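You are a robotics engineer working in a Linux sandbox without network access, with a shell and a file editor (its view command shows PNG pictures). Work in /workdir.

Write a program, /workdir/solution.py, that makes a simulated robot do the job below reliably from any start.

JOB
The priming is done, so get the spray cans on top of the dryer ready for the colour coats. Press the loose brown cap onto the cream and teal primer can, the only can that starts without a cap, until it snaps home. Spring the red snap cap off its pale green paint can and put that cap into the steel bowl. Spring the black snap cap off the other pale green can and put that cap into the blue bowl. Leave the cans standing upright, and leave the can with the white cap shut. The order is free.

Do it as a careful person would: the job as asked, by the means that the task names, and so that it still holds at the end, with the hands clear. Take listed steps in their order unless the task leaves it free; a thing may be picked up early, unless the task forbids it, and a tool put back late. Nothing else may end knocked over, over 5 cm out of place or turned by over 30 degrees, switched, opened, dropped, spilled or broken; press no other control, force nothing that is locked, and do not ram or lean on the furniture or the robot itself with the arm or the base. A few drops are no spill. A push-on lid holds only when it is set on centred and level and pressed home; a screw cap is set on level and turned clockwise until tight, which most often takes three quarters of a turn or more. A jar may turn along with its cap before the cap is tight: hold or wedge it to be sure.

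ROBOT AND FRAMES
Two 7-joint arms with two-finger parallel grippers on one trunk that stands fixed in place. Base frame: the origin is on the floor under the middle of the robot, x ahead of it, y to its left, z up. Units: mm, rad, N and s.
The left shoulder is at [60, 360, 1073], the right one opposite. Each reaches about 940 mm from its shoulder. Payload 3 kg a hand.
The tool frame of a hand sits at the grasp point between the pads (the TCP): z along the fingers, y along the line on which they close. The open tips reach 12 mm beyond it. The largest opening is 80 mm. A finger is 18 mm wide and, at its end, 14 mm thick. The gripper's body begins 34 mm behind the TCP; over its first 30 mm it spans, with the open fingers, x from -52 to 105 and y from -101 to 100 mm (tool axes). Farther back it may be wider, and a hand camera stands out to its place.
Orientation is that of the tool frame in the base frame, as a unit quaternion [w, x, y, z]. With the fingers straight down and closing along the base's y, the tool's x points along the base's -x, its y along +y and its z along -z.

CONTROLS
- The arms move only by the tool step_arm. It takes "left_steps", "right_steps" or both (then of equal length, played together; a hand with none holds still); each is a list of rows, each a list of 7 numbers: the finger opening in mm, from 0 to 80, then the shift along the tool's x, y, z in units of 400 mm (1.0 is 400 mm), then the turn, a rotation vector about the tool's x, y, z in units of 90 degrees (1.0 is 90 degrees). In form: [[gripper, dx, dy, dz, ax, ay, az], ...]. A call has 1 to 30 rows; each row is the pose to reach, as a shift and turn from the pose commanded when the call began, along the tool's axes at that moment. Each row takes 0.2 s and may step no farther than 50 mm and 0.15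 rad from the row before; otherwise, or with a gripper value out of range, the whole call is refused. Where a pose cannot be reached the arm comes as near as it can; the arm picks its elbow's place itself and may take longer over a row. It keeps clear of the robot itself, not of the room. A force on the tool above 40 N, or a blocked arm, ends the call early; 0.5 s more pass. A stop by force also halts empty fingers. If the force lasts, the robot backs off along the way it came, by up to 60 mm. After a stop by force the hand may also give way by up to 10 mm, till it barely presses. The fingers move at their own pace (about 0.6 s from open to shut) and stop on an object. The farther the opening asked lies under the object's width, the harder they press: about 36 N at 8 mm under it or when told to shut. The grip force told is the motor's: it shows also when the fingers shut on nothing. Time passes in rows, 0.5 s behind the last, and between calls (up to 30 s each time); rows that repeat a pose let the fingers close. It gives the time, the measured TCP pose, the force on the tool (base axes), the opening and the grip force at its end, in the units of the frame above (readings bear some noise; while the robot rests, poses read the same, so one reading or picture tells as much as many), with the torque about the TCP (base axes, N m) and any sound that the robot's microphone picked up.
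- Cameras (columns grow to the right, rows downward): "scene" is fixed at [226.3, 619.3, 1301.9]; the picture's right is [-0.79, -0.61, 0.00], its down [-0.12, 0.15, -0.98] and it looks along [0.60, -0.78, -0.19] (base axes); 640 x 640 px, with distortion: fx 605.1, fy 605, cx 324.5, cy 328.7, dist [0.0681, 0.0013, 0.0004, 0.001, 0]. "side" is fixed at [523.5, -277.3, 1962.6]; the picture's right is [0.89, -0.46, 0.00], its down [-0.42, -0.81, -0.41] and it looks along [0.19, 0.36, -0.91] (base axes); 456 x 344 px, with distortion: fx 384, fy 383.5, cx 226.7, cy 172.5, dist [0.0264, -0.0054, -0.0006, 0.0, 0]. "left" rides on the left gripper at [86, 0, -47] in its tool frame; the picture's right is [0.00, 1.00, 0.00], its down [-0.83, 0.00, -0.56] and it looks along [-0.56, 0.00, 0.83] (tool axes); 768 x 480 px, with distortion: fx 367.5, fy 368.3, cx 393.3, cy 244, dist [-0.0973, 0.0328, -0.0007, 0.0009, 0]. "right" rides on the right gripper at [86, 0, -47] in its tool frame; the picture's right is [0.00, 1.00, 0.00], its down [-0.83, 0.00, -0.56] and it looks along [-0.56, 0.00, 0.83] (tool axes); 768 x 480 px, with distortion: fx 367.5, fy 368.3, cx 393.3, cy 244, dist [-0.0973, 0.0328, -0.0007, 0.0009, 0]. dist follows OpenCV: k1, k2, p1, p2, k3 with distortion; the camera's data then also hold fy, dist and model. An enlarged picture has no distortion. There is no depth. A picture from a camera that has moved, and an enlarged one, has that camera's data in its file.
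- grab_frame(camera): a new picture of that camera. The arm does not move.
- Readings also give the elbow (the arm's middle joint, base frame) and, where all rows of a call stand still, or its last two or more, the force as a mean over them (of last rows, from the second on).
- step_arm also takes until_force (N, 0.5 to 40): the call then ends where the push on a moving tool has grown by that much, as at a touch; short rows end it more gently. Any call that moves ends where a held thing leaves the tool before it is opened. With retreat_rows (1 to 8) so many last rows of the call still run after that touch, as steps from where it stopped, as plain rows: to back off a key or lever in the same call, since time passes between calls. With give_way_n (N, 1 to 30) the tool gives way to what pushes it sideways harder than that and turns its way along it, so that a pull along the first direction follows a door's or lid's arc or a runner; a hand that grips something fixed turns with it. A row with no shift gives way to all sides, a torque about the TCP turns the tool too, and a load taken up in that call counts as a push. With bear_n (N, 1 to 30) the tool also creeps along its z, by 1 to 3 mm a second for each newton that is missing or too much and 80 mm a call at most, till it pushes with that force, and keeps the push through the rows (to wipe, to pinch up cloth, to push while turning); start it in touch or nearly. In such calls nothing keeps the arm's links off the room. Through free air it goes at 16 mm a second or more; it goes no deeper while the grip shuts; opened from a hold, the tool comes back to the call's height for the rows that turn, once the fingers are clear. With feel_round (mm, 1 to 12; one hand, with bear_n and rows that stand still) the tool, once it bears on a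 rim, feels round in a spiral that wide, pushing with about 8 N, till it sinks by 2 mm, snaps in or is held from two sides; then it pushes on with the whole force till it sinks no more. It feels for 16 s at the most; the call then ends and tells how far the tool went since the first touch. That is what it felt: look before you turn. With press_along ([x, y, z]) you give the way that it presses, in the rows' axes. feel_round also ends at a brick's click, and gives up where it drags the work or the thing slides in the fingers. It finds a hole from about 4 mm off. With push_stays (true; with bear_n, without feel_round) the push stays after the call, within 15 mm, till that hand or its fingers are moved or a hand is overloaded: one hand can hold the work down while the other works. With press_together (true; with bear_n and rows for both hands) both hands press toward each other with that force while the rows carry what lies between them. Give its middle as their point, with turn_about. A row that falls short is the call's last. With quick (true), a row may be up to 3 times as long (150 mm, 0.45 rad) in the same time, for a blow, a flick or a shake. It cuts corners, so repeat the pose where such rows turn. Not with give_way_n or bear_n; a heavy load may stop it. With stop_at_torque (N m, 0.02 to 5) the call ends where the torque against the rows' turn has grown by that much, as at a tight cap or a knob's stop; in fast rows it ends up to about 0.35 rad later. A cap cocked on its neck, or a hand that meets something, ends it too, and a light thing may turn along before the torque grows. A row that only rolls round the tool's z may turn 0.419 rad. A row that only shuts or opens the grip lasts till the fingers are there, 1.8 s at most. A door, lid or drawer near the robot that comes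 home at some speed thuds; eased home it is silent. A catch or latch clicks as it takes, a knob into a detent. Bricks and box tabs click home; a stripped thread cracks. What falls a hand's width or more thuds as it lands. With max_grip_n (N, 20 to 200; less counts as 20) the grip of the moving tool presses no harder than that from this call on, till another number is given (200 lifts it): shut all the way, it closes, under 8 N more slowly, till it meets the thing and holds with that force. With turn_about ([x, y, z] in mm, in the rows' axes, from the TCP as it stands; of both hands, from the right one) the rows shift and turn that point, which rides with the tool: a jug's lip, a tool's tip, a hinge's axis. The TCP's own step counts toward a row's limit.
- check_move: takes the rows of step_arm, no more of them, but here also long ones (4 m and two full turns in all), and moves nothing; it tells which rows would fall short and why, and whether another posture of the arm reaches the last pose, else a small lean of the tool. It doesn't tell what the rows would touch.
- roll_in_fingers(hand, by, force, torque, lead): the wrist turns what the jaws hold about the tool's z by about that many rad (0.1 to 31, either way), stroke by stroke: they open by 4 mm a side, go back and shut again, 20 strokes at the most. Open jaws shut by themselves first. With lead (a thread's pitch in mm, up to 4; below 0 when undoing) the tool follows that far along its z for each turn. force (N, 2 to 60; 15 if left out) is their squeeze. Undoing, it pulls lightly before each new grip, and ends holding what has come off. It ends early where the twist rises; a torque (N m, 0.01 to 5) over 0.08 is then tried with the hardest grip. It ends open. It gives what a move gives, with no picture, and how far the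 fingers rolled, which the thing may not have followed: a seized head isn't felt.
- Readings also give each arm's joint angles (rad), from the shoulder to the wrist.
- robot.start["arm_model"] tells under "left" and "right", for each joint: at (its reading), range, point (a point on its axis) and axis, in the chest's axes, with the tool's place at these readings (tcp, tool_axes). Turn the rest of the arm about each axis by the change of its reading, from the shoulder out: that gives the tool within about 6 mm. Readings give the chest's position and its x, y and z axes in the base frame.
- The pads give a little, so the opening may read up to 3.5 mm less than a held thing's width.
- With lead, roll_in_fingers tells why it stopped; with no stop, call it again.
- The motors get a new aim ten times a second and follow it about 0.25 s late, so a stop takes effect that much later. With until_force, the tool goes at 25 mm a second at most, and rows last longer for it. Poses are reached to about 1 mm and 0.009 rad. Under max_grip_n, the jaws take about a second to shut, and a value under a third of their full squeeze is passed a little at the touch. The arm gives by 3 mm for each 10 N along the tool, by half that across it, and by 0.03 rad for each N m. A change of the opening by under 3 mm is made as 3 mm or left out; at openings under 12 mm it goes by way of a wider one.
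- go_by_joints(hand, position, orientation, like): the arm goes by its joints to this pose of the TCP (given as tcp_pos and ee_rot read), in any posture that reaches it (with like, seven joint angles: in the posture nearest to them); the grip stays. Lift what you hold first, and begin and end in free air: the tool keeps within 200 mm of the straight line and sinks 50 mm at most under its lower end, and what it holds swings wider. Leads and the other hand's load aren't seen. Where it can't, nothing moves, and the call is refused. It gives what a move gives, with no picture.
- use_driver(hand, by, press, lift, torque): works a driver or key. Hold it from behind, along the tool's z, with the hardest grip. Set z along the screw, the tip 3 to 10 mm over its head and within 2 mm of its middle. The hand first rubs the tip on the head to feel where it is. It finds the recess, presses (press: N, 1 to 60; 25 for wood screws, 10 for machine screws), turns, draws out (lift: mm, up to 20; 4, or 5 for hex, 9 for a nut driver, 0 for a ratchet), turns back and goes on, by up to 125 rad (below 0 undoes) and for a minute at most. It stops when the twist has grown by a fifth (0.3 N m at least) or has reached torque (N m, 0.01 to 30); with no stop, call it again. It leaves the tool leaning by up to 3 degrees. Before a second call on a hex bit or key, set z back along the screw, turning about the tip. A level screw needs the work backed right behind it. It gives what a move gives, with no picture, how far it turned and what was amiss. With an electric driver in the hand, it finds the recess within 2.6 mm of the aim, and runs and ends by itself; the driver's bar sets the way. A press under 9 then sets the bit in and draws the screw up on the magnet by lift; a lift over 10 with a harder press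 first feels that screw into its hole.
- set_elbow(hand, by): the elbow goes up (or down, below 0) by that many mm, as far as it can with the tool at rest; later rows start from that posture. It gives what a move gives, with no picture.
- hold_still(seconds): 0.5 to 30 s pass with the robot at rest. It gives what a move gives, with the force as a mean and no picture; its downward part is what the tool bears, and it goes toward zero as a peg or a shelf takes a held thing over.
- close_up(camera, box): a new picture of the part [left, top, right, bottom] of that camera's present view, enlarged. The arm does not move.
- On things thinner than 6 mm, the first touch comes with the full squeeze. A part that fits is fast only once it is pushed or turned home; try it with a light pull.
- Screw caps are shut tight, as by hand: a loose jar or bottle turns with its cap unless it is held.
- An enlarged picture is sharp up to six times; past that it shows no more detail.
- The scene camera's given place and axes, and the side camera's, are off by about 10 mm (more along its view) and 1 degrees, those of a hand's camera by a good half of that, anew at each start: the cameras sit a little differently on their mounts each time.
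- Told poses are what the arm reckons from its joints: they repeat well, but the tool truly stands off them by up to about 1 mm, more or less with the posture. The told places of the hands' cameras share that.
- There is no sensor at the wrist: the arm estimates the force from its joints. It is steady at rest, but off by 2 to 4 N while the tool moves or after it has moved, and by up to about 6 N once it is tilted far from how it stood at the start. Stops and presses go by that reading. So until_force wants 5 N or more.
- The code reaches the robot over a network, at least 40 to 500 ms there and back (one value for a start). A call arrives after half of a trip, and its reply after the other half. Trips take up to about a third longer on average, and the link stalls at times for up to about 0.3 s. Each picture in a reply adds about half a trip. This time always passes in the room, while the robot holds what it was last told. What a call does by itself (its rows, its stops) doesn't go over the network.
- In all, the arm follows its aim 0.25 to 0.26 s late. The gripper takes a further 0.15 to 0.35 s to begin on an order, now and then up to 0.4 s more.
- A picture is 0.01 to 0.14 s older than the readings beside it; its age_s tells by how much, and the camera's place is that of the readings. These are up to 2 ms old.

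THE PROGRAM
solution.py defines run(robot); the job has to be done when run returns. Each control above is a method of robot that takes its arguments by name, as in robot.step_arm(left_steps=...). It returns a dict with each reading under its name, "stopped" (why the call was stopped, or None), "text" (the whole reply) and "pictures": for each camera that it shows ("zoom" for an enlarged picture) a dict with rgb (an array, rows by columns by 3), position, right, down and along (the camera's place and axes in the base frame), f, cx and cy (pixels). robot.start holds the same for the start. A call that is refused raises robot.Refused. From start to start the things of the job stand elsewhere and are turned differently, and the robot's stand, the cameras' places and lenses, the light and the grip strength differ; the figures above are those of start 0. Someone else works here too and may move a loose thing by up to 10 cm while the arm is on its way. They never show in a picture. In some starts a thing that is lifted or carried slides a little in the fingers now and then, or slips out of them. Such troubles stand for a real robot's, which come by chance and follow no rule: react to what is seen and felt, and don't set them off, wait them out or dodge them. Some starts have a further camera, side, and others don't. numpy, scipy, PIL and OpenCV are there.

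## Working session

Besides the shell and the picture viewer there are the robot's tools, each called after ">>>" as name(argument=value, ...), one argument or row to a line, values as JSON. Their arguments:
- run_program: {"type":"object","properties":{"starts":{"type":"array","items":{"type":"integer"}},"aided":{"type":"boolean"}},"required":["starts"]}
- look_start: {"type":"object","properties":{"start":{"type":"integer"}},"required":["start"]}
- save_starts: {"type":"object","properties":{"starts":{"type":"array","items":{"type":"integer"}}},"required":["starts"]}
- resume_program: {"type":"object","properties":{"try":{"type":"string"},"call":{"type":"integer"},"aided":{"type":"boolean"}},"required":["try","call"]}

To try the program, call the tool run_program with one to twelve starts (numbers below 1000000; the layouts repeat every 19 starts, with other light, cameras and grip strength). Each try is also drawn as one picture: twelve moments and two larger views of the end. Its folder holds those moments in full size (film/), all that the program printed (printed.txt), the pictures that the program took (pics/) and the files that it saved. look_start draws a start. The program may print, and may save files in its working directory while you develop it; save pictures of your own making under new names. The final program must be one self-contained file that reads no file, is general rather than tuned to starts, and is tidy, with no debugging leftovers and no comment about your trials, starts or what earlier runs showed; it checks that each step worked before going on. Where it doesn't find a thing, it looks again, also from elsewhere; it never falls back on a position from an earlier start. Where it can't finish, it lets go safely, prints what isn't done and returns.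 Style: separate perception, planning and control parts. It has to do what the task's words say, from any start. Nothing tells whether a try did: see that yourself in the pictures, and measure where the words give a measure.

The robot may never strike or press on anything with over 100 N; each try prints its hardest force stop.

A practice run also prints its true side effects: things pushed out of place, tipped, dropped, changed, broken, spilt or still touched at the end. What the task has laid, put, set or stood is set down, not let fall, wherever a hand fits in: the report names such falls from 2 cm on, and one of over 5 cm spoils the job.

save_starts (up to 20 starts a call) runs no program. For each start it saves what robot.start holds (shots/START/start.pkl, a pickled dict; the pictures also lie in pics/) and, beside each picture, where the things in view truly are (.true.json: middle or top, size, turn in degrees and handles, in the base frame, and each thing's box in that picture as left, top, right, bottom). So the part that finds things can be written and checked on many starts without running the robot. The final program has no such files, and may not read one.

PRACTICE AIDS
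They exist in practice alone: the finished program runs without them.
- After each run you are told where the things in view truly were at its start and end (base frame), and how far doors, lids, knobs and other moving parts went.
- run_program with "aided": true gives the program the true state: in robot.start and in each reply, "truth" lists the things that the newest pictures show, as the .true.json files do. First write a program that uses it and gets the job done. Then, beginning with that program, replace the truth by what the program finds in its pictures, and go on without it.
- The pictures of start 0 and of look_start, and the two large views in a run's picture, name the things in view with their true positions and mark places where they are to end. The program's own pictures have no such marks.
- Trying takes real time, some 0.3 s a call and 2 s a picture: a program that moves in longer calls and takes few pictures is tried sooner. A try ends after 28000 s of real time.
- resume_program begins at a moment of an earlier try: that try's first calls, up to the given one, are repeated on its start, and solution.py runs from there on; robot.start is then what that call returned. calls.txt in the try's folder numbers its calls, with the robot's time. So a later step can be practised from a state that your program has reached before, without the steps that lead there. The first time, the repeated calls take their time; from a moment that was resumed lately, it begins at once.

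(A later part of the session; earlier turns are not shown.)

```bash
cd /workdir && cat dev/src/c_plan.py
```

```text
# ======================================================================================
# Planning
# ======================================================================================

def ball_row(first, last, radius, count):
    return [(*point, radius) for point in np.linspace(first, last, count)]


# The right arm as balls (x, y, z, radius) in the frames of its links; the left is its mirror image.
LINK_BALLS = {
    "upper arm": ball_row((0, 0, 60), (0, 0, 230), 57, 4) + [(35, 35, 275, 55)]
    + ball_row((82.5, -56, 316), (82.5, 56, 316), 56, 3),
    "elbow": [(-45, -35, 40, 55), (-82.5, 0, 85, 57)],
    "forearm": [(0, 0, -260, 57), (0, 0, -215, 57), (0, 40, -185, 42), (0, 62, -152, 38), (0, 85, -120, 34),
                (0, 90, -85, 34), (0, 88, -50, 38), (0, 80, 0, 52), (0, 35, 0, 48)],
    "wrist": [(0, -8, 0, 50), (-45, 0, 5, 46)] + ball_row((-88, 0, -42), (-88, 0, 70), 46, 5),
    "hand": ball_row((0, -82, -54), (0, 82, -54), 21, 9) + ball_row((0, -75, -82), (0, 75, -82), 28, 7)
    + [(0, -92, -44, 11), (0, 92, -44, 11), (0, 70, -115, 20), (-14, -68, -130, 25), (14, -68, -130, 25)]
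    + [(94, 0, -65, 23), (68, 0, -80, 12), (40, 0, -92, 12)]
    + [(-38, y, z, 18) for y in (-14, 14) for z in (-55, -72)]
    + [(0, side * y, z, 11) for side in (-1, 1) for y, z in ((47, 3), (48, -10), (56, -25))],
}
ARM_TO_ARM = 8.0               # the arms keep this much farther from each other than from things
LEAST_GAP, AMPLE_GAP = 3.0, 25.0
CAP_REACH = 41.0               # radius of the ball round a cap


class Arm:
    """Kinematics and shape of one arm. Joint vectors may come in stacks."""
    UPPER, FORE, OFFSET, WRIST, HAND = 316.0, 384.0, 82.5, 88.0, 207.0

    def __init__(self, name, start):
        model = start["arm_model"][name]
        self.name = name
        self.side = float(np.sign(model["axis"][0][2]))
        self.shoulder = np.array(start["chest position"]) + model["point"][0]
        self.limits = np.array(model["range"])
        self.links = {link: np.array(balls, float) * [1, self.side, 1, 1] for link, balls in LINK_BALLS.items()}
        self.link_of = np.concatenate([[link] * len(balls) for link, balls in LINK_BALLS.items()])

    def bearing(self, xy):
        return np.arctan2(xy[1] - self.shoulder[1], xy[0] - self.shoulder[0])

    def chain(self, q):
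        """The links' axes after each joint, and the places of elbow, wrist and tool."""
        axes = [rot_z(self.side * q[..., 0])]
        for joint in range(1, 7):
            axes.append(axes[-1] @ (rot_y(q[..., joint]) if joint % 2 else rot_z(self.side * q[..., joint])))
        elbow = self.shoulder + axes[2] @ [self.OFFSET, 0, self.UPPER]
        wrist = elbow + axes[3] @ [-self.OFFSET, 0, self.FORE]
        return axes, elbow, wrist, wrist + axes[5] @ [-self.WRIST, 0, self.HAND]

    def pose(self, q):
        axes, _, _, tool = self.chain(q)
        return tool, axes[6]

    def balls(self, q, grasp=None):
        """Middles and radii of the balls that wrap the arm and, last, the cap that its hand holds."""
        axes, elbow, wrist, tool = self.chain(q)
        frames = [(self.shoulder, axes[2]), (elbow, axes[3]), (wrist, axes[4]), (wrist, axes[5]),
                  (tool, axes[6]), (tool, axes[6])]
        shapes = [*self.links.values()] + ([np.array([(*grasp.middle, CAP_REACH)])] if grasp else [])
        middles = [origin[..., None, :] + shape[:, :3] @ np.swapaxes(rotation, -1, -2)
                   for (origin, rotation), shape in zip(frames, shapes)]
        return np.concatenate(middles, -2), np.concatenate([shape[:, 3] for shape in shapes])

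    def joint_room(self, q):
        """How far the joints are from their stops and the elbow from lying straight."""
        room = np.minimum(q - self.limits[:, 0], self.limits[:, 1] - q).min(-1)
        return np.minimum(room, q[..., 3] - 0.5)

    def inverse(self, tool, axes, roll):
        """The postures that reach the poses with these angles of the last joint, and whose pose each is."""
        wrist_axes = axes @ rot_z(-self.side * roll)
        reach = tool - wrist_axes @ [-self.WRIST, 0, self.HAND] - self.shoulder
        upper, fore = np.hypot(self.OFFSET, self.UPPER), np.hypot(self.OFFSET, self.FORE)
        bend = (norm(reach) ** 2 - upper ** 2 - fore ** 2) / (2 * upper * fore)
        index = np.flatnonzero(abs(bend) < 1)
        wrist_axes, reach, roll = wrist_axes[index], reach[index], roll[index]
        elbow = np.arctan(self.OFFSET / self.UPPER) + np.arctan(self.OFFSET / self.FORE) + np.arccos(bend[index])
        in_fore = rot_y(-elbow) @ [self.OFFSET, 0, self.UPPER] + [-self.OFFSET, 0, self.FORE]
        in_wrist = turn(np.swapaxes(wrist_axes, -1, -2), reach)
        cosine = in_fore[:, 2] / np.hypot(in_wrist[:, 0], in_wrist[:, 2])
        postures = []
        for branch in (1, -1):
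            pitch = wrap(np.arctan2(-in_wrist[:, 0], in_wrist[:, 2]) + branch * np.arccos(cosine.clip(-1, 1)), -1.8)
            pitched = turn(rot_y(pitch), in_wrist)
            twist = wrap(np.arctan2(0, in_fore[:, 0]) - np.arctan2(pitched[:, 1], pitched[:, 0]))
            m = wrist_axes @ rot_y(-pitch) @ rot_z(-twist) @ rot_y(-elbow)
            for lean in (1, -1):
                postures.append(np.stack([
                    self.side * np.arctan2(lean * m[:, 1, 2], lean * m[:, 0, 2]),
                    lean * np.arccos(m[:, 2, 2].clip(-1, 1)),
                    self.side * np.arctan2(lean * m[:, 2, 1], -lean * m[:, 2, 0]),
                    elbow, self.side * twist, pitch, roll], -1))
        q = np.vstack(postures)
        good = np.tile(abs(cosine) < 1, 4) & (self.joint_room(q) > 0.08) & (abs(q[:, [0, 2]]).max(1) < 1.9)
        return q[good], np.tile(index, 4)[good]

    def slide(self, q, shift):
        """The postures passed, with the least joint motion, as the tool shifts; and whether it gets to each."""
        start, start_axes = self.pose(q)
        count = int(np.ceil(np.max(norm(shift)) / 18.0)) or 1
        passed, sound = [q], [np.ones(q.shape[:-1], bool)]
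        for step in range(1, count + 1):
            aim = start + shift * step / count
            for _ in range(2):
                axes, elbow, wrist, tool = self.chain(q)
                spins = np.stack([a[..., 1] if j % 2 else self.side * a[..., 2] for j, a in enumerate(axes)], -2)
                levers = np.stack([tool - self.shoulder] * 3 + [tool - elbow] + [tool - wrist] * 2 + [0 * tool], -2)
                jacobian = np.concatenate([np.cross(spins, levers) / 1000, spins], -1)
                skew = np.cross(np.swapaxes(axes[6], -1, -2), np.swapaxes(start_axes, -1, -2)).sum(-2) / 2
                miss = np.concatenate([(aim - tool) / 1000, skew], -1)
                gram = np.swapaxes(jacobian, -1, -2) @ jacobian + 1e-5 * np.eye(6)
                q = q + (jacobian @ np.linalg.solve(gram, miss[..., None]))[..., 0].clip(-0.3, 0.3)
            sound.append(sound[-1] & (norm(self.pose(q)[0] - aim) < 1) & (self.joint_room(q) > 0.06)
                         & (abs(q - passed[-1]).max(-1) < 0.3))
            passed.append(q)
        return np.stack(passed, -2), np.stack(sound, -1)


def can_cylinders(name, capped):
    """A can as upright cylinders (radius, height)."""
    shoulder = SHOULDER[name]
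    if capped:
        return [(CAN_RADIUS, shoulder + CAP_HEIGHT)]
    return [(CAN_RADIUS, shoulder + 6), (25.0, shoulder + 24), (14.0, shoulder + 45)]


def cylinder_distance(points, xy, radius, height):
    out, over = norm(points[..., :2] - xy) - radius, points[..., 2] - TOP - height
    return np.hypot(out.clip(0), over.clip(0)) + np.maximum(out, over).clip(None, 0)


def bowl_distance(points, xy, height):
    wall = np.array([BOWL_RADIUS - BOWL_FOOT, height])
    section = np.stack([norm(points[..., :2] - xy) - BOWL_FOOT, points[..., 2] - TOP], -1)
    return norm(section - (section @ wall / (wall @ wall)).clip(0, 1)[..., None] * wall)


def world_gap(world, middles, radii, furniture):
    """The least gap between the balls and the room. Bowls are low and steady and may be passed closer."""
    own = world.dryer.to_own(middles).astype(np.float32)
    distance = np.full(own.shape[:-1], 1e3)
    for box in furniture.astype(np.float32):
        out = np.maximum(box[0::2] - own, own - box[1::2])
        distance = np.minimum(distance, norm(out.clip(0)) + out.max(-1).clip(None, 0))
    for name, xy in world.cans.items():
        for radius, height in can_cylinders(name, name in world.capped):
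            distance = np.minimum(distance, cylinder_distance(middles, xy, radius, height))
    for cap in world.caps.values():
        radius, height = (CAP_RADIUS, CAP_HEIGHT) if abs(cap.axis[2]) > 0.9 else (CAP_REACH, 2 * CAP_RADIUS)
        distance = np.minimum(distance, cylinder_distance(middles, cap.middle[:2], radius, height))
    for name, xy in world.bowls.items():
        distance = np.minimum(distance, bowl_distance(middles, xy, BOWL_HEIGHT[name]) + 8)
    return (distance - radii).min(-1)


def balls_gap(middles, radii, other_middles, other_radii):
    """The least gap between two sets of balls."""
    a, b = middles.astype(np.float32), other_middles.astype(np.float32)
    squares = (a * a).sum(-1)[..., None] + (b * b).sum(-1)[..., None, :] - 2 * a @ np.swapaxes(b, -1, -2)
    return (np.sqrt(squares.clip(0)) - radii.astype(np.float32)[:, None] - other_radii.astype(np.float32)).min((-1, -2))


def depth_in_flat_area(world, points):
    own = world.dryer.to_own(points)[..., :2]
    return np.minimum(own - FLAT_AREA[0], FLAT_AREA[1] - own).min(-1)


def standing_room(world, xy):
    """How far places on the top are from the nearest thing."""
    things = ([(p, CAN_RADIUS) for p in world.cans.values()] + [(p, BOWL_RADIUS) for p in world.bowls.values()]
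              + [(cap.middle[:2], CAP_REACH) for cap in world.caps.values()])
    return np.min([norm(xy - place) - radius for place, radius in things], 0)


@dataclass
class Space:
    """The room that one arm has. Aloft, it also keeps out of the whole layer in which cans stand."""
    arm: Arm
    world: World
    other: tuple = None        # the other arm's balls
    grasp: Cap = None          # the cap in the hand, in the tool's frame
    aloft: bool = False

    def gap(self, q):
        middles, radii = self.arm.balls(q, self.grasp)
        link = np.append(self.arm.link_of, ["hand"] * bool(self.grasp))
        hand, inner = link == "hand", np.isin(link, ("upper arm", "elbow", "forearm"))
        trunk = np.where(hand | (link == "wrist"), 110, -250)
        gaps = [world_gap(self.world, middles, radii, np.vstack([FURNITURE, CAN_LAYER]) if self.aloft else FURNITURE),
                balls_gap(middles[..., hand, :], radii[hand], middles[..., inner, :], radii[inner]) + 20,
                (middles[..., 0] - radii - trunk).min(-1)]
        if self.other:
            gaps.append(balls_gap(middles, radii, *self.other) - ARM_TO_ARM)
        if self.grasp:
            gaps.append(depth_in_flat_area(self.world, middles[..., -1, :]) + 80)
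        return np.min(gaps, 0)

    def line_is_free(self, a, b, margin):
        ends = self.arm.balls(np.linspace(a, b, 5))[0]
        length = norm(np.diff(ends, axis=0)).max(-1).sum()
        return self.gap(np.linspace(a, b, int(length / 15) + 2)).min() >= margin

    def route(self, start, goal, rng):
        """Postures that lead from start to goal by free straight lines in joint space, or None."""
        ends = self.gap(np.array([start, goal])).min()
        for margin in (min(35.0, ends - 3), min(18.0, ends - 3)):
            path = self._connect(start, goal, margin, rng)
            if path:
                return self._shorten(path, margin, rng)[1:]
        return None

    def _connect(self, start, goal, margin, rng):
        """Grows two random trees towards each other."""
        if self.line_is_free(start, goal, margin):
            return [start, goal]
        trees = [[[start]], [[goal]]]
        for attempt in range(1200):
            grown, other = trees[attempt % 2], trees[1 - attempt % 2]
            aim = start + rng.random() * (goal - start) + rng.normal(0, 0.3 + attempt / 800, 7)
            branch = min(grown, key=lambda b: norm(b[-1] - aim))
            node = branch[-1] + (aim - branch[-1]) * min(1.0, rng.uniform(0.15, 0.8) / norm(aim - branch[-1]))
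            if self.arm.joint_room(node) < 0.1 or not self.line_is_free(branch[-1], node, margin):
                continue
            grown.append(branch + [node])
            facing = min(other, key=lambda b: norm(b[-1] - node))
            if self.line_is_free(node, facing[-1], margin):
                path = grown[-1] + facing[::-1]
                return path[::-1] if attempt % 2 else path
        return None

    def _shorten(self, path, margin, rng):
        for _ in range(25):
            if len(path) < 3:
                break
            i = rng.integers(len(path) - 2)
            j = rng.integers(i + 2, len(path))
            middle = (path[i + 1] + (path[i] + path[j]) / 2) / 2
            if self.line_is_free(path[i], path[j], margin):
                path = path[:i + 1] + path[j:]
            elif self.line_is_free(path[i], middle, margin) and self.line_is_free(middle, path[j], margin):
                path = path[:i + 1] + [middle] + path[j:]
        return path


EASY_POSTURE = np.array([0.2, 0.0, 0.1, 1.6, 0.0, 1.3, -0.8])
POSTURE_COST = np.array([1.0, 2.0, 1.0, 1.0, 1.0, 1.0, 0.3])


def gap_merit(gap, enough=30.0):
    """Merits are reckoned in mm of gap: a narrow gap counts double, and more than enough counts nothing."""
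    return np.minimum(gap, enough) - 1.2 * np.maximum(15 - gap, 0)


def posture_merit(arm, q, gap, enough=30.0):
    cramped = (0.3 - arm.joint_room(q)).clip(0)
    return gap_merit(gap, enough) - 35 * cramped - 0.7 * (q - EASY_POSTURE) ** 2 @ POSTURE_COST


@dataclass
class Reach:
    """A working posture and the two straight ways that lead to it: from a gate aloft, and on from an entry."""
    arm: Arm
    way: np.ndarray            # postures from the working one back to the entry
    values: np.ndarray         # the pose's parameters in its family
    gap: float
    merit: float
    rise: np.ndarray = None    # postures from the entry back to the gate

    @property
    def posture(self):
        return self.way[0]

    @property
    def entry(self):
        return self.way[-1]

    @property
    def gate(self):
        return self.rise[-1]

    @property
    def ease(self):
        return posture_merit(self.arm, self.way, self.gap).min()

    def swept(self):
        middles, radii = self.arm.balls(self.way[::2])
        return middles.reshape(-1, 3), np.tile(radii, len(middles))


def distinct(reaches, count, apart):
    """The best reaches whose postures lie that far apart."""
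    chosen = []
    for reach in sorted(reaches, key=lambda reach: -reach.merit):
        if len(chosen) < count and all(norm(reach.posture - other.posture) > apart for other in chosen):
            chosen.append(reach)
    return chosen
< truncated lines 300-391 >
...OWL_FOR[name]], BOWL_FLOOR, grasp)
    return cap_presses(world, name, grasp)


def waiting_places(world, tilt):
    """Poses aloft over the dryer, for a hand that carries a cap."""
    def poses(x, y, height, yaw, swing):
        places = world.dryer.to_base(np.stack([x, y, TOP + height], -1))
        return places, tool_axes(yaw, swing), UP, -0.1 * height - 10 * abs(swing - tilt)
    return Family("a place to wait", (*FLAT_AREA[0], 290.0, -np.pi, -0.5), (*FLAT_AREA[1], 400.0, np.pi, 0.9), poses,
                  enough=60.0)


# Where the left camera looks at the dryer from (x, y, height over the top), and by how much it is rolled.
LOOKOUTS = [(-170, 650, 520, 0.0), (-80, 400, 540, 0.45), (110, 540, 500, -0.35), (-40, 470, 400, -0.1)]
CAMERA_PLACE, CAMERA_SLANT = np.array([86.0, 0.0, -47.0]), 0.594


def lookouts(arm, dryer, number):
    """Poses from which a hand's camera sees the whole top. The first is where an idle hand stays."""
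    x, y, height, roll = LOOKOUTS[number]
    middle = np.array([DRYER_DEPTH / 2, DRYER_WIDTH / 2, TOP])
    wanted = np.array([x, middle[1] - arm.side * (y - middle[1]), TOP + height])

    def poses(*off):
        off = np.stack(off, -1)
        eyes = dryer.to_base(wanted + off)
        gaze = dryer.to_base(middle) - eyes
        slant = np.arctan2(norm(gaze[:, :2]), -gaze[:, 2])
        axes = tool_axes(np.arctan2(-gaze[:, 1], -gaze[:, 0]) + arm.side * roll, CAMERA_SLANT - slant - 0.1)
        return eyes - axes @ CAMERA_PLACE, axes, UP, -0.15 * norm(off)
    return Family(f"lookout {number}", (-100.0, -80.0, -60.0), (60.0, 80.0, 60.0), poses, enough=45.0)


def is_free_path(world, name, goals, passing=6.0):
    """Whether a can gets to these places in a straight line without coming too close to anything."""
    room = standing_room(world.without([name]), np.linspace(world.cans[name], goals, 12)) - CAN_RADIUS
    return (room >= np.minimum(room[0] - 1, passing)).all(0)


def spots_for_can(world, name):
    """The places near a can to which it can be carried in a straight line, nearest first."""
    offsets = np.mgrid[-180:181:12, -180:181:12].reshape(2, -1).T.astype(float)
    spots = world.cans[name] + offsets[np.argsort(norm(offsets))]
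    room = standing_room(world.without([name]), spots) - CAN_RADIUS
    flat = depth_in_flat_area(world, np.column_stack([spots, 0 * room]))
    return spots[is_free_path(world, name, spots, 15.0) & (room >= min(room[0], 25)) & (flat >= min(flat[0], 0))]


def spot_for_cap(world):
    """A free place on the top that both hands reach."""
    own = np.mgrid[FLAT_AREA[0, 0]:FLAT_AREA[1, 0]:15, FLAT_AREA[0, 1]:FLAT_AREA[1, 1]:15, 0:1].reshape(3, -1).T
    spots = world.dryer.to_base(own)[:, :2]
    return spots[(np.minimum(standing_room(world, spots), 130) - 0.2 * norm(spots - [550, 0])).argmax()]


def moving_cost(length):
    return 0.06 * length + 4 * (length > 0)


def clear_the_way(reach, world, cans, capped, spot_cost):
    """For each of these cans the nearest place where it is out of the reach's way; and what is left of its merit."""
    middles, radii = reach.swept()
    low = middles[:, 2] - radii < TOP + 260
    moves, merit = {}, reach.merit
    for can in cans:
        spots = spots_for_can(world.moved(moves), can)
        gaps = np.min([cylinder_distance(middles[low], spots[:, None], radius, height) - radii[low]
                       for radius, height in can_cylinders(can, can in capped)], (0, 2))
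        lengths = norm(spots - world.cans[can])
        costs = gap_merit(reach.gap, 24) - gap_merit(gaps, min(reach.gap, 24)) + moving_cost(lengths)
        best = (costs + spot_cost(can, spots)).argmin()
        merit -= costs[best]
        if lengths[best] > 0:
            moves[can] = spots[best]
    return moves, merit - sum(spot_cost(can, xy) for can, xy in world.moved(moves).cans.items())


def attempts(function, argument_lists):
    """The results of those calls that meet no trouble."""
    for arguments in argument_lists:
        try:
            yield function(*arguments)
        except Trouble:
            continue


def best_of(options):
    return max(options, key=lambda option: option.merit, default=None)


@dataclass
class Plan:
    """How to get on with a cap: where cans have to go first, and which arm then takes it at which tilt."""
    name: str
    moves: dict
    arm: Arm
    tilt: float
    merit: float
    to_goal: bool = True       # if not, that arm only puts the cap down, to be picked up again


class Planner:
    """Searches for postures by random draws. What did well for a family is drawn again in later searches."""

    def __init__(self, arms):
        self.arms = arms
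        self.rng = np.random.default_rng(0)
        self.favourites = {}

    def other(self, arm):
        return self.arms[arm is self.arms[0]]

    def remember(self, family, reaches):
        for reach in reaches:
            self.favourites.setdefault((reach.arm.name, family.title), []).append(reach.values)

    def reaches(self, space, family):
        """Good postures for a family of poses, best first."""
        arm, space = space.arm, family.near(space)
        low, high = np.append(family.low, arm.limits[6, 0]), np.append(family.high, arm.limits[6, 1])
        parents = self.favourites.get((arm.name, family.title), [])[-100:]
        found = self._try(space, family, self.rng.uniform(low, high, (30000, len(low))))
        found += self._try(space, family, np.clip(parents, low, high)) if parents else []
        for spread in (0.06, 0.02):
            parents = np.array([reach.values for reach in distinct(found, 12, 0.25)])
            if len(parents):
                values = parents[self.rng.integers(len(parents), size=2000)]
                values += self.rng.normal(0, spread, values.shape) * (high - low)
                found += self._try(space, family, values.clip(low, high))
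        found = distinct([reach for reach in found if reach.gap >= LEAST_GAP], 80, 0.1)
        self.remember(family, distinct(found, 5, 0.5))
        return found

    def _try(self, space, family, values):
        arm = space.arm
        places, axes, backs, likings = family.poses(*values[:, :-1].T)
        backs, likings = np.broadcast_to(backs, places.shape), np.broadcast_to(likings, len(places))
        q, index = arm.inverse(places, axes, values[:, -1])
        drawn = np.argsort(self.rng.normal(0, 10, len(q)) - posture_merit(arm, q, 0) - likings[index])[:600]
        q, index = q[drawn], index[drawn]
        if not len(q):
            return []
        best = np.argsort(-posture_merit(arm, q, space.gap(q), family.enough) - likings[index])[:160]
        ways, sound = arm.slide(q[best], backs[index[best]])
        sound = np.flatnonzero(sound[:, -1])[:50]
        ways, index = ways[sound], index[best[sound]]
        gaps = space.gap(ways).min(1)
        merits = posture_merit(arm, ways, gaps[:, None], family.enough).min(1) + likings[index]
        return [Reach(arm, *fields) for fields in zip(ways, values[index], gaps, merits)]

    def rise(self, space, entry):
        """The postures of a straight way from an entry to where the arm may swing freely, or None."""
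        arm = space.arm
        homeward = -heading(arm.bearing(arm.pose(entry)[0]))
        aims = UP + self.rng.uniform(-0.3, 1.5, (24, 1)) * homeward + self.rng.normal(0, 0.3, (24, 3))
        aims[0] = UP
        ways, sound = arm.slide(np.tile(entry, (len(aims), 1)), 360 * aims / norm(aims)[:, None])
        gaps = space.gap(ways)
        least = np.minimum.accumulate(gaps, 1)
        fit = sound & (least >= LEAST_GAP) & (replace(space, aloft=True).gap(ways) >= AMPLE_GAP)
        passed = np.arange(ways.shape[1])
        merit = posture_merit(arm, ways, least) - 0.4 * passed + 0.3 * np.minimum(gaps, 40).cumsum(1) / (passed + 1)
        way, length = np.unravel_index(np.where(fit, merit, -np.inf).argmax(), fit.shape)
        return ways[way, :length + 1] if fit.any() else None

    def _with_rise(self, space, family, reaches):
        for reach in distinct(reaches, 8, 0.25):
            reach.rise = self.rise(space, reach.entry)
            if reach.rise is not None:
                self.remember(family, [reach])
                return reach
        raise Trouble(f"the {space.arm.name} hand has no way to {family.title}")

    def reach(self, space, family):
        return self._with_rise(space, family, self.reaches(space, family))

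    def posture_aloft(self, space, family):
        reaches = self.reaches(replace(space, aloft=True), family)
        if not reaches:
            raise Trouble(f"the {space.arm.name} hand has no way to {family.title}")
        return reaches[0].posture

    def hold(self, holder, name, top_grips):
        """The side grip on a can that leaves most room for the other hand on its cap, and that hand's grip."""
        puller = Space(self.other(holder.arm), holder.world)
        grips = side_grips(holder.arm, holder.world, name)
        holds, pulls = self.reaches(holder, grips), self.reaches(puller, top_grips)
        if not pulls:
            raise Trouble(f"the {puller.arm.name} hand has no way to {top_grips.title}")
        pull_balls = puller.arm.balls(np.array([pull.way[[0, -1]] for pull in pulls]))
        pull_merits = np.array([pull.merit for pull in pulls])
        for hold in holds:
            between = balls_gap(*pull_balls, *holder.arm.balls(hold.posture)).min(1) - ARM_TO_ARM
            hold.merit += (pull_merits + gap_merit(between)).max()
        hold = self._with_rise(holder, grips, holds)
        return hold, self.reach(replace(puller, other=holder.arm.balls(hold.posture)), top_grips)

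    def can_move(self, space, name, goal):
        """The side grip with which a can is best carried to goal, and from which the hand gets away there."""
        arm, grips = space.arm, side_grips(space.arm, space.world, name)
        reaches = self.reaches(space, grips)
        if reaches:
            carry = np.append(goal - space.world.cans[name], 0)
            carries, carried = arm.slide(np.array([reach.posture for reach in reaches]), carry)
            backs, backed = arm.slide(carries[:, -1], -BEFORE_CAN * heading(np.array([r.values[0] for r in reaches])))
            passed = np.hstack([carries, backs])
            gaps = grips.near(space).gap(passed)
            merits = np.minimum(posture_merit(arm, passed, gaps).min(1), [reach.merit for reach in reaches])
            sound = carried[:, -1] & backed[:, -1] & (gaps.min(1) >= LEAST_GAP)
            there = replace(space, world=space.world.moved({name: goal}))
            for k in [k for k in np.argsort(-merits) if sound[k]][:16:2]:
                if self.rise(there, backs[k, -1]) is not None:
                    return self._with_rise(space, grips, [replace(reaches[k], merit=merits[k])])
        raise Trouble(f"the {arm.name} hand cannot move the {name} can")

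    def best_can_move(self, world, name, goal):
        best = best_of(attempts(self.can_move, [(Space(arm, world), name, goal) for arm in self.arms]))
        if best is None:
            raise Trouble(f"no hand can move the {name} can")
        return best

    def _ways_through(self, name, arm, family, world, then, spot_cost=lambda can, spots: 0.0):
        """Plans for a family of poses in the world as it will then be, with cans moved if they stand in the way."""
        then = then.without(family.cans)
        movable = [can for can in ("red", "black", "primer") if can in then.cans]
        plans = []
        for cans in [[]] + [[can] for can in movable] + [movable]:
            options = []
            for reach in distinct(self.reaches(Space(arm, then.without(cans)), family), 8, 0.25):
                moves, merit = clear_the_way(reach, world, cans, then.capped, spot_cost)
                options += [Plan(name, moves, arm, reach.values[1], merit)] if moves or not cans else []
            plans += [best_of(options)] if options else []
            if not cans and plans and plans[0].merit > 15:
                break
        return plans

    def _rehearse(self, plan, world, urge):
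        """The plan with the tilt and the merit that come out when all its moves and grips are worked through."""
        eases, cost = [], 0.0
        for can, goal in plan.moves.items():
            eases.append(self.best_can_move(world, can, goal).merit)
            cost += moving_cost(norm(goal - world.cans[can]))
            world = world.moved({can: goal})
        grips = cap_grips(world, plan.name, plan.tilt, urge)
        if plan.name in world.capped:
            hold, grip = self.hold(Space(self.other(plan.arm), world), plan.name, grips)
            eases.append(hold.ease)
        else:
            grip = self.reach(Space(plan.arm, world), grips)
        grasp = world.cap(plan.name).seen_from(*plan.arm.pose(grip.posture))
        merit = plan.merit
        if plan.to_goal:
            space = Space(plan.arm, world.without(caps=[plan.name]), grasp=grasp)
            merit = self.reach(space, deliveries(world, plan.name, grasp)).merit - cost
        return replace(plan, tilt=grasp.tilt, merit=merit - sum(max(0.0, 16 - ease) for ease in eases + [grip.ease]))

    def _best_rehearsed(self, plans, world, best=None):
        for plan in sorted(plans, key=lambda plan: -plan.merit)[:8]:
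            for urge in (60.0, 8.0):
                if plan.merit < (best.merit + 3 if best else -60):
                    return best
                best = best_of([*attempts(self._rehearse, [(plan, world, urge)]), *filter(None, [best])])
        return best

    def plan(self, world, name):
        """The best plan for bringing a cap to its bowl or onto its can, or at least off its can."""
        plans = []
        for arm in self.arms:
            def too_far(can, spots):
                beyond = (norm(spots - self.other(arm).shoulder[:2]) - HOLD_REACH).clip(0)
                return 0.5 * beyond if can == name and name in world.capped else 0.0
            plans += self._ways_through(name, arm, deliveries(world, name), world, world.without(caps=[name]), too_far)
        first, best = best_of(plans), self._best_rehearsed(plans, world)
        if first and (best is None or best.merit < first.merit - 15):
            plans = []
            for arm in self.arms:
                capped = name in world.capped
                family = side_grips(arm, world, name) if capped else cap_grips(world, name, first.tilt, 3.0)
                for way in self._ways_through(name, arm, family, world, world):
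                    merit = first.merit - max(0.0, 24 - way.merit)
                    taker = self.other(arm) if capped else arm
                    plans += [Plan(name, way.moves, taker, first.tilt, merit),
                              Plan(name, way.moves, taker, 0.2, merit - 12, to_goal=False)]
            best = self._best_rehearsed(plans, world, best)
        if best is None:
            raise Trouble(f"there is no way to get on with the {name} can's cap")
        return best
```

```bash
cd /workdir && cat dev/src/d_ctrl.py dev/xeyes.py dev/xlog.py
```

```text
# ======================================================================================
# Control
# ======================================================================================

OPEN, SHUT = 80.0, 0.0
HELD_WIDTHS = (52.0, 69.0)     # what the opening reads on a cap or a can
TOUCH = 8.0                    # N
HARDEST_PUSH = 33.0            # N


class Hand:
    """Moves one arm and keeps its newest readings."""

    def __init__(self, rig, name):
        self.rig, self.name = rig, name
        self.arm = Arm(name, rig.robot.start)
        self.opening = OPEN
        self.cap_name = self.grasp = None      # the cap that it carries, and how that lies in the tool's frame
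        self.way_out = []                      # the shifts that lead back aloft, last first

    def reading(self, what):
        return np.array(self.rig.reply[f"{self.name}_{what}"], float)

    @property
    def place(self):
        return self.reading("tcp_pos")

    @property
    def axes(self):
        return Rotation.from_quat(np.roll(self.reading("ee_rot"), -1)).as_matrix()

    @property
    def posture(self):
        return self.reading("joint angles")

    @property
    def lift(self):
        """The upward force on the tool."""
        return self.reading("contact_force")[2]

    @property
    def holds(self):
        return self.opening == SHUT and HELD_WIDTHS[0] < self.reading("gripper_width") < HELD_WIDTHS[1]

    def balls(self):
        return self.arm.balls(self.posture, self.grasp)

    def feel(self, by, step=20.0, axes=None, rest=0, **options):
        """Shifts the tool in a straight line, step mm a row; tells why it was stopped, if it was."""
        now = self.axes
        along = now.T @ np.asarray(by, float)
        about = np.zeros(3) if axes is None else Rotation.from_matrix(now.T @ axes).as_rotvec()
        count = int(np.clip(np.ceil(max(norm(along) / step, norm(about) / 0.06)), 1, 30 - rest))
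        shares = [*(np.arange(1, count + 1) / count), *[1.0] * rest]
        rows = [[self.opening, *(along * share / 400).tolist(), *(about * share / (np.pi / 2)).tolist()]
                for share in shares]
        stopped = self.rig.call("step_arm", **{f"{self.name}_steps": rows}, **options)["stopped"]
        self.check_cap(stopped)
        return stopped

    def shift(self, by, **how):
        stopped = self.feel(by, **how)
        if stopped:
            raise Trouble(f"the {self.name} hand was {stopped}")

    def check_cap(self, stopped):
        if self.grasp and stopped:
            self.rig.call("hold_still", seconds=1.0)
        if self.grasp and not self.holds:
            name, self.cap_name, self.grasp = self.cap_name, None, None
            raise Trouble(f"the {name} can's cap slipped out of the {self.name} hand")

    def grip(self):
        self.opening = SHUT
        self.feel(np.zeros(3), rest=5)
        if not self.holds:
            raise Trouble(f"the {self.name} hand did not get a grip")

    def release(self):
        self.opening, self.cap_name, self.grasp = OPEN, None, None
        self.feel(np.zeros(3), rest=4)

    def swing(self, goal, longest=0.65):
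        """Follows the straight line in joint space to a posture, in short pieces; tells whether it kept to it."""
        start = self.posture
        for posture in np.linspace(start, goal, int(abs(goal - start).max() / longest) + 2)[1:]:
            place, axes = self.arm.pose(posture)
            try:
                reply = self.rig.call("go_by_joints", hand=self.name, position=place.tolist(), like=posture.tolist(),
                                      orientation=np.roll(Rotation.from_matrix(axes).as_quat(), 1).tolist())
            except Trouble:
                return longest > 0.2 and self.swing(posture, longest / 3) and self.swing(goal)
            self.check_cap(reply["stopped"])
            if reply["stopped"]:
                raise Trouble(f"the {self.name} arm was {reply['stopped']}")
            if abs(self.posture - posture).max() > 0.3:
                return False
        return True


class Rig:
    """The robot: its two hands, its newest reply, and what it has heard."""

    def __init__(self, robot):
        self.robot, self.reply, self.heard = robot, robot.start, ""
        self.hands = {name: Hand(self, name) for name in ("left", "right")}

    def other(self, hand):
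        return self.hands["left" if hand.name == "right" else "right"]

    def call(self, control, **arguments):
        try:
            reply = getattr(self.robot, control)(**arguments)
        except self.robot.Refused as refusal:
            raise Trouble(f"{control} was refused: {refusal}") from None
        if "left_tcp_pos" in reply:
            self.reply = reply
        self.heard += " ".join(line for line in reply["text"].splitlines() if line.startswith("heard"))
        return reply



import pickle
KEY={(695.0, -215.0): (0, 0), (496.0, -186.0): (-150, 0), (490.0, -436.0): (-150, -100), (695.0, -256.0): (0, 0), (616.0, -29.0): (-50, 50), (599.0, -89.0): (-50, 0), (648.0, -109.0): (-100, 0), (668.0, -1.0): (0, 50), (568.0, -235.0): (-100, 0), (631.0, -261.0): (-50, 50), (504.0, -229.0): (-150, 0), (727.0, -309.0): (0, -50), (623.0, -52.0): (-50, 0), (661.0, 5.0): (-150, 0), (579.0, -10.0): (-100, 50), (669.0, -262.0): (0, 0), (636.0, -105.0): (0, -50), (624.0, -316.0): (-100, -50), (664.0, -287.0): (0, 50)}
TN={'primer':'primer can','red':'red paint can','black':'black paint can','steel':'dog food bowl','blue':'dog water bowl','white':'seal conditioner can'}
class Eyes:
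    def __init__(s,rig):
        s.rig=rig; s.truth={t['name']:t for t in rig.robot.start['truth']}; s.fresh={}
        p=s.truth['red paint can']['centre']; s.off=np.array(KEY[min(KEY,key=lambda k:abs(k[0]-p[0])+abs(k[1]-p[1]))],float)
        s.truth.setdefault('primer can cap',dict(centre=[*(s.off+[660,210]),934],tilt=0,yaw=0)); s.truth.setdefault('seal conditioner can',dict(centre=[*(s.off+[990,200]),1010]))
    def find_dryer(s): return Dryer(s.off+[500,-370],0.)
    def view(s,hand):
        r=s.rig.call('grab_frame',camera=hand.name); s.truth.update({t['name']:t for t in r['truth']})
        return hand
    def calibrate(s,v): pass
    def follow(s,W,views):
        g=lambda n:np.array(s.truth[TN[n]]['centre'][:2],float)
        for n in ('primer','red','black','white'):
            if n in W.cans and norm(W.cans[n]-g(n))>6: print('MOVED',n,W.cans[n],g(n),s.rig.reply['t'])
            W.cans[n]=g(n)
        for n in ('steel','blue'):
            if n in W.bowls and norm(W.bowls[n]-g(n))>6: print('MOVED',n,W.bowls[n],g(n),s.rig.reply['t'])
            W.bowls[n]=g(n)
        for n in list(W.caps):
            t=s.truth[TN[n]+' cap']
            if t['centre'][2]<970:
                if norm(W.caps[n].middle-t['centre'])>6: print('MOVED cap',n,W.caps[n].middle,t,s.rig.reply['t'])
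                W.caps[n]=Cap(np.array(t['centre'],float),UP)
        for h in views:
            if h.grasp:
                t=s.truth[TN[h.cap_name]+' cap']; m=(np.array(t['centre'])-h.place)@h.axes
                if norm(m-h.grasp.middle)>2.5: print('SLID',h.cap_name,h.grasp.middle,m,t['tilt'],s.rig.reply['t'])
                if norm(m)<40: h.grasp=Cap(m*[1,0,1],h.grasp.axis)
    def take_stock(s,W,views):
        for n in ('red','black','primer'):
            t=s.truth[TN[n]+' cap']
            if t['centre'][2]<1000: W.capped.discard(n); W.caps[n]=Cap(np.array(t['centre'],float),UP)
            else: W.capped.add(n); W.caps.pop(n,None)
        s.follow(W,[]); return []


np.set_printoptions(precision=1,suppress=True,linewidth=200)
def _wrap(cls,name,fmt):
    f=getattr(cls,name)
    def g(self,*a,**k):
        try: print(' ',name,fmt(self,*a),flush=True)
        except Exception as e: print(' ',name,'?',e)
        return f(self,*a,**k)
    setattr(cls,name,g)
_t=lambda j:j.rig.reply['t']
_wrap(Job,'carry_out',lambda j,p:(_t(j),p.name,p.arm.name,round(float(p.tilt),2),round(float(p.merit)),p.moves,p.to_goal))
_wrap(Job,'move_can',lambda j,n,g:(_t(j),n,j.world.cans[n],g))
_call=Rig.call; _log=open('log.txt','w'); _shots=[]
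def _logged(self,control,**a):
    try: r=_call(self,control,**a)
    except Trouble as e:
        print('   REFUSED',control,e); raise
    h=a.get('hand') or a.get('camera') or ('left' if 'left_steps' in a else 'right'); q=self.reply
    if control=='grab_frame':
        _shots.append(dict(cam=h,picture={k:v for k,v in r['pictures'][h].items() if k!='rgb'},n=_logged.n+1,reply={k:v for k,v in q.items() if k not in('pictures','truth','text')},truth=r.get('truth'),grasp={n:(x.cap_name,x.grasp and (x.grasp.middle,x.grasp.axis)) for n,x in self.hands.items()}))
        pickle.dump(_shots,open('shots.pkl','wb'))
    _logged.n+=1
    dev=abs(np.array(q[h+'_joint angles'])-a['like']).max() if 'like' in a else 0
    if dev>0.3: print('   DEVIATED',_logged.n,round(dev,2),np.round(a['like'],2).tolist())
    extra=[l for l in r['text'].split('\n') if l.startswith(('heard','stopped'))]
    if extra: print('   ',_logged.n,h,[e[:90] for e in extra])
    print(_logged.n,q['t'],control,h,q[h+'_tcp_pos'],'F',q[h+'_contact_force'],'w',q[h+'_gripper_width'],q[h+'_gripper_force'],round(dev,2) or '',extra or '',[(t['name'],t['centre'],t['tilt']) for t in r.get('truth',[]) if ' can' in t['name'] and 'seal' not in t['name']] if control=='grab_frame' else '',file=_log,flush=True)
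    return r
_logged.n=0; Rig.call=_logged
import pickle
```

```bash
cd /workdir && cat dev/src/e_job.py
```

```text
# ======================================================================================
# The job
# ======================================================================================

CAN_LIFT = 8.0                 # a can is carried this high
STRAYED = 42.0                 # a can that was moved farther than this is put back


class Job:
    """Works through the caps one by one. Between two rounds both hands are empty and at their lookouts."""

    def __init__(self, robot):
        self.rig = Rig(robot)
        self.hands = list(self.rig.hands.values())
        self.planner = Planner([hand.arm for hand in self.hands])
        self.eyes = Eyes(self.rig)
        self.world = None
        self.snapped = False
        self.homes = {}                        # where the cans stood that have been moved aside

    # ---- moving about ----

    def space(self, hand):
        return Space(hand.arm, self.world, self.rig.other(hand).balls(), hand.grasp)

    def travel(self, hand, goal):
        """Swings the arm to a posture, or at least to its pose, keeping over the cans."""
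        for _ in range(6):
            path = replace(self.space(hand), aloft=True).route(hand.posture, goal, self.planner.rng)
            if path is None:
                break
            if all(hand.swing(posture) for posture in path) or norm(hand.place - hand.arm.pose(goal)[0]) < 4:
                return
        raise Trouble(f"the {hand.name} arm found no free path")

    def go_to_lookout(self, hand, number=0):
        family = lookouts(hand.arm, self.world.dryer, number)
        self.travel(hand, self.planner.posture_aloft(self.space(hand), family))

    def way_is_clear(self, hand, family, reach):
        """Whether the hand gets to the reach's pose from where it stands, with things as they are now."""
        place, axes, back = family.pose(reach)
        planned_place, planned_axes = hand.arm.pose(reach.posture)
        if norm(place - planned_place) > 20 or Rotation.from_matrix(axes.T @ planned_axes).magnitude() > 0.12:
            return False
        space = self.space(hand)
        down, gets_down = hand.arm.slide(hand.posture, place + back - hand.place)
        onward, gets_on = hand.arm.slide(down[-1], -back)
        return (gets_down[-1] and gets_on[-1] and space.gap(down).min() >= 0
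                and family.near(space).gap(onward).min() >= min(reach.gap, 14) - 5)

    def approach(self, hand, poses, plan=None):
        """Brings a hand to the entry of one of the poses() and returns that pose. It looks on the way, and
        plans anew if things have moved."""
        for _ in range(5):
            reach = plan() if plan else self.planner.reach(self.space(hand), poses())
            self.travel(hand, reach.gate)
            gate = hand.place
            self.look(*self.hands)
            for _ in range(4):
                if not self.way_is_clear(hand, poses(), reach):
                    break
                place, axes, back = poses().pose(reach)
                if hand.way_out and norm(place + back - hand.place) < 4:
                    hand.shift(place + back - hand.place, axes=axes, rest=1)
                    hand.way_out.append(back)
                    return place
                hand.way_out = [gate - place - back]
                hand.shift(place + back - hand.place, step=14, axes=axes, rest=1)
                self.look(hand)
            self.withdraw(hand)
        raise Trouble(f"the {hand.name} hand could not get to {poses().title}")

    def back_off(self, hand):
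        if len(hand.way_out) > 1:
            hand.shift(hand.way_out.pop(), step=10)

    def withdraw(self, hand):
        self.back_off(hand)
        if hand.way_out:
            rise = self.planner.rise(self.space(hand), hand.posture)
            way_in = hand.way_out.pop()
            hand.shift(way_in if rise is None else hand.arm.pose(rise[-1])[0] - hand.place, step=14)

    def enter(self, hand, place):
        """The last stretch, which ends at once if the hand meets something."""
        start = hand.place
        stopped = hand.feel(place - start, step=5, until_force=TOUCH)
        hand.way_out[-1] = start - hand.place
        if stopped and norm(place - hand.place) > 4:
            raise Trouble(f"the {hand.name} hand met something on its way in")

    # ---- looking ----

    def look(self, *hands):
        self.eyes.follow(self.world, [self.eyes.view(hand) for hand in hands])

    def survey(self):
        """Looks at everything, from more lookouts as long as something has not been found."""
        views = [self.eyes.view(hand) for hand in self.hands]
        for number in range(1, len(LOOKOUTS) + 1):
            missing = self.eyes.take_stock(self.world, views)
            if not missing or number == len(LOOKOUTS):
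                return missing
            views += self.views_from(number)

    def views_from(self, *numbers):
        views = []
        for hand in self.hands:
            for number in numbers:
                for _ in attempts(self.go_to_lookout, [(hand, number)]):
                    views.append(self.eyes.view(hand))
            self.go_to_lookout(hand)
        return views

    def get_ready(self):
        self.world = World(self.eyes.find_dryer())
        for hand in sorted(self.hands, key=lambda hand: -hand.place[2]):
            self.go_to_lookout(hand)
        views = [self.eyes.view(hand) for hand in self.hands] + self.views_from(*range(1, len(LOOKOUTS)))
        self.eyes.calibrate(views)
        self.eyes.take_stock(self.world, views)

    # ---- handling things ----

    def grip_can(self, hand, name, plan):
        self.enter(hand, self.approach(hand, lambda: side_grips(hand.arm, self.world, name), plan))
        hand.grip()
        across = hand.axes[:2, 1]
        self.world.cans[name] = self.world.cans[name] + across * (across @ (hand.place[:2] - self.world.cans[name]))

    def move_can(self, name, goal):
        """Carries a can just over the top to goal, and stands it there."""
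        hand = self.rig.hands[self.planner.best_can_move(self.world, name, goal).arm.name]
        self.grip_can(hand, name, lambda: self.planner.can_move(self.space(hand), name, goal))
        start, height = self.world.cans[name], hand.place[2]
        self.homes.setdefault(name, start)
        offset = start - hand.place[:2]
        try:
            if not is_free_path(self.world, name, goal):
                raise Trouble(f"the {name} can's way is no longer free")
            hand.shift(CAN_LIFT * UP, step=3)
            hand.shift([*(goal - start), 0.0], step=6, rest=1)
        finally:
            hand.feel((height - 1 - hand.place[2]) * UP, step=2, rest=1, until_force=TOUCH)
            self.world.cans[name] = hand.place[:2] + offset
        hand.release()
        self.withdraw(hand)
        self.go_to_lookout(hand)

    def grip_cap(self, hand, name, tilt):
        self.enter(hand, self.approach(hand, lambda: cap_grips(self.world, name, tilt)))
        grasp = self.world.cap(name).seen_from(hand.place, hand.axes)
        hand.grip()
        return Cap(grasp.middle * [1, 0, 1], grasp.axis)

    def pick_up(self, hand, name, tilt):
        hand.grasp, hand.cap_name = self.grip_cap(hand, name, tilt), name
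        del self.world.caps[name]
        self.withdraw(hand)

    def spring_off(self, hand, name, tilt):
        """One hand holds the can down while the other pulls the cap straight up until it pops."""
        holder = self.rig.other(hand)
        self.grip_can(holder, name,
                      lambda: self.planner.hold(self.space(holder), name, cap_grips(self.world, name, tilt))[0])
        grasp = self.grip_cap(hand, name, tilt)
        start, slack = hand.place[2], hand.lift
        self.rig.heard = ""
        for _ in range(16):
            stopped = hand.feel(4 * UP, step=1.5)
            if stopped or "pop" in self.rig.heard or slack - hand.lift > HARDEST_PUSH or not hand.holds:
                break
        if "pop" not in self.rig.heard:
            hand.feel((start - hand.place[2]) * UP, step=2, until_force=TOUCH + abs(slack - hand.lift))
            raise Trouble(f"the {name} cap did not come off")
        hand.grasp, hand.cap_name = grasp, name
        self.world.capped.remove(name)
        hand.way_out[-1] = (start + OVER_CAP - hand.place[2]) * UP
        self.withdraw(hand)
        holder.release()
        self.back_off(holder)
        aside = replace(self.space(hand), other=holder.arm.balls(holder.arm.slide(holder.posture, 200 * UP)[0][-1]))
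        self.travel(hand, self.planner.posture_aloft(aside, waiting_places(self.world, grasp.tilt)))
        self.withdraw(holder)
        self.go_to_lookout(holder)

    def set_down(self, hand, poses):
        """Lowers the carried cap until it touches, and lets it go."""
        place = self.approach(hand, poses)
        self.enter(hand, place + 10 * UP)
        start = hand.place
        hand.feel(place - 4 * UP - start, step=1.5, until_force=6.0)
        hand.way_out[-1] += start - hand.place
        self.world.caps[hand.cap_name] = hand.grasp.carried_by(hand.place, hand.axes)
        hand.release()
        self.withdraw(hand)

    def put_aside(self, hand):
        self.set_down(hand, lambda: cap_drops("a free place", spot_for_cap(self.world), 0.0, hand.grasp, 40.0))

    def press_on(self, hand):
        """Sets the carried cap on its can and presses, a little harder each time, until it snaps."""
        name = hand.cap_name
        place = self.approach(hand, lambda: cap_presses(self.world, name, hand.grasp))
        self.rig.heard = ""
        self.enter(hand, place + 8 * UP)
        slack, pushed = hand.lift, 0.0
        while "snap" not in self.rig.heard and hand.lift - slack < HARDEST_PUSH and pushed < 50:
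            pushed += 3
            if hand.feel(-3 * UP, step=1.5):
                break
        self.snapped = "snap" in self.rig.heard
        hand.feel(max(0.0, pushed - 8 - (place[2] - hand.place[2]) - 2) * UP, step=3)
        hand.way_out[-1] = OVER_CAP * UP
        self.world.capped.add(name)
        hand.release()
        self.withdraw(hand)

    def carry_out(self, plan):
        for name, goal in plan.moves.items():
            self.move_can(name, goal)
        hand = self.rig.hands[plan.arm.name]
        if plan.name in self.world.capped and plan.name in BOWL_FOR:
            self.spring_off(hand, plan.name, plan.tilt)
        else:
            self.pick_up(hand, plan.name, plan.tilt)
        if not plan.to_goal:
            self.put_aside(hand)
        elif plan.name in BOWL_FOR:
            self.set_down(hand, lambda: deliveries(self.world, plan.name, hand.grasp))
        else:
            self.press_on(hand)
        self.go_to_lookout(hand)

    def let_go(self):
        """After trouble: empties both hands safely and takes them back to their lookouts."""
        lowest_last = sorted(self.hands, key=lambda hand: -hand.place[2])
        for hand in lowest_last:
            if not hand.grasp:
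                hand.release()
        for step in (self.withdraw, self.empty_hand, self.go_to_lookout):
            list(attempts(step, [(hand,) for hand in lowest_last * 2]))

    def empty_hand(self, hand):
        if hand.grasp:
            self.go_to_lookout(self.rig.other(hand))
            self.put_aside(hand)
        elif hand.opening == SHUT:
            hand.release()
            self.withdraw(hand)

    # ---- the whole ----

    def undone(self):
        return [name for name in BOWL_FOR if not self.world.is_in_bowl(name)] + ["primer"] * (not self.snapped)

    def strayed(self):
        return [name for name, home in self.homes.items() if norm(self.world.cans[name] - home) > STRAYED]

    def next_plan(self):
        """The paint caps go first, since cans without caps leave more room."""
        for names in (list(BOWL_FOR), ["primer"]):
            names = [name for name in names if name in self.undone()]
            plan = best_of(attempts(self.planner.plan, [(self.world, name) for name in names]))
            if plan:
                return plan
        raise Trouble("no way to go on was found")

    def work(self):
        self.get_ready()
        for _ in range(10):
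            if not self.undone() and not self.strayed():
                break
            try:
                plan = self.next_plan() if self.undone() else None
                if plan:
                    self.carry_out(plan)
                if not plan or plan.to_goal:
                    for name in self.strayed()[::-1]:
                        self.move_can(name, self.homes[name])
            except Trouble as trouble:
                print(f"trouble: {trouble}")
                self.let_go()
            self.survey()
        print("not done:", self.undone())


def run(robot):
    Job(robot).work()
```

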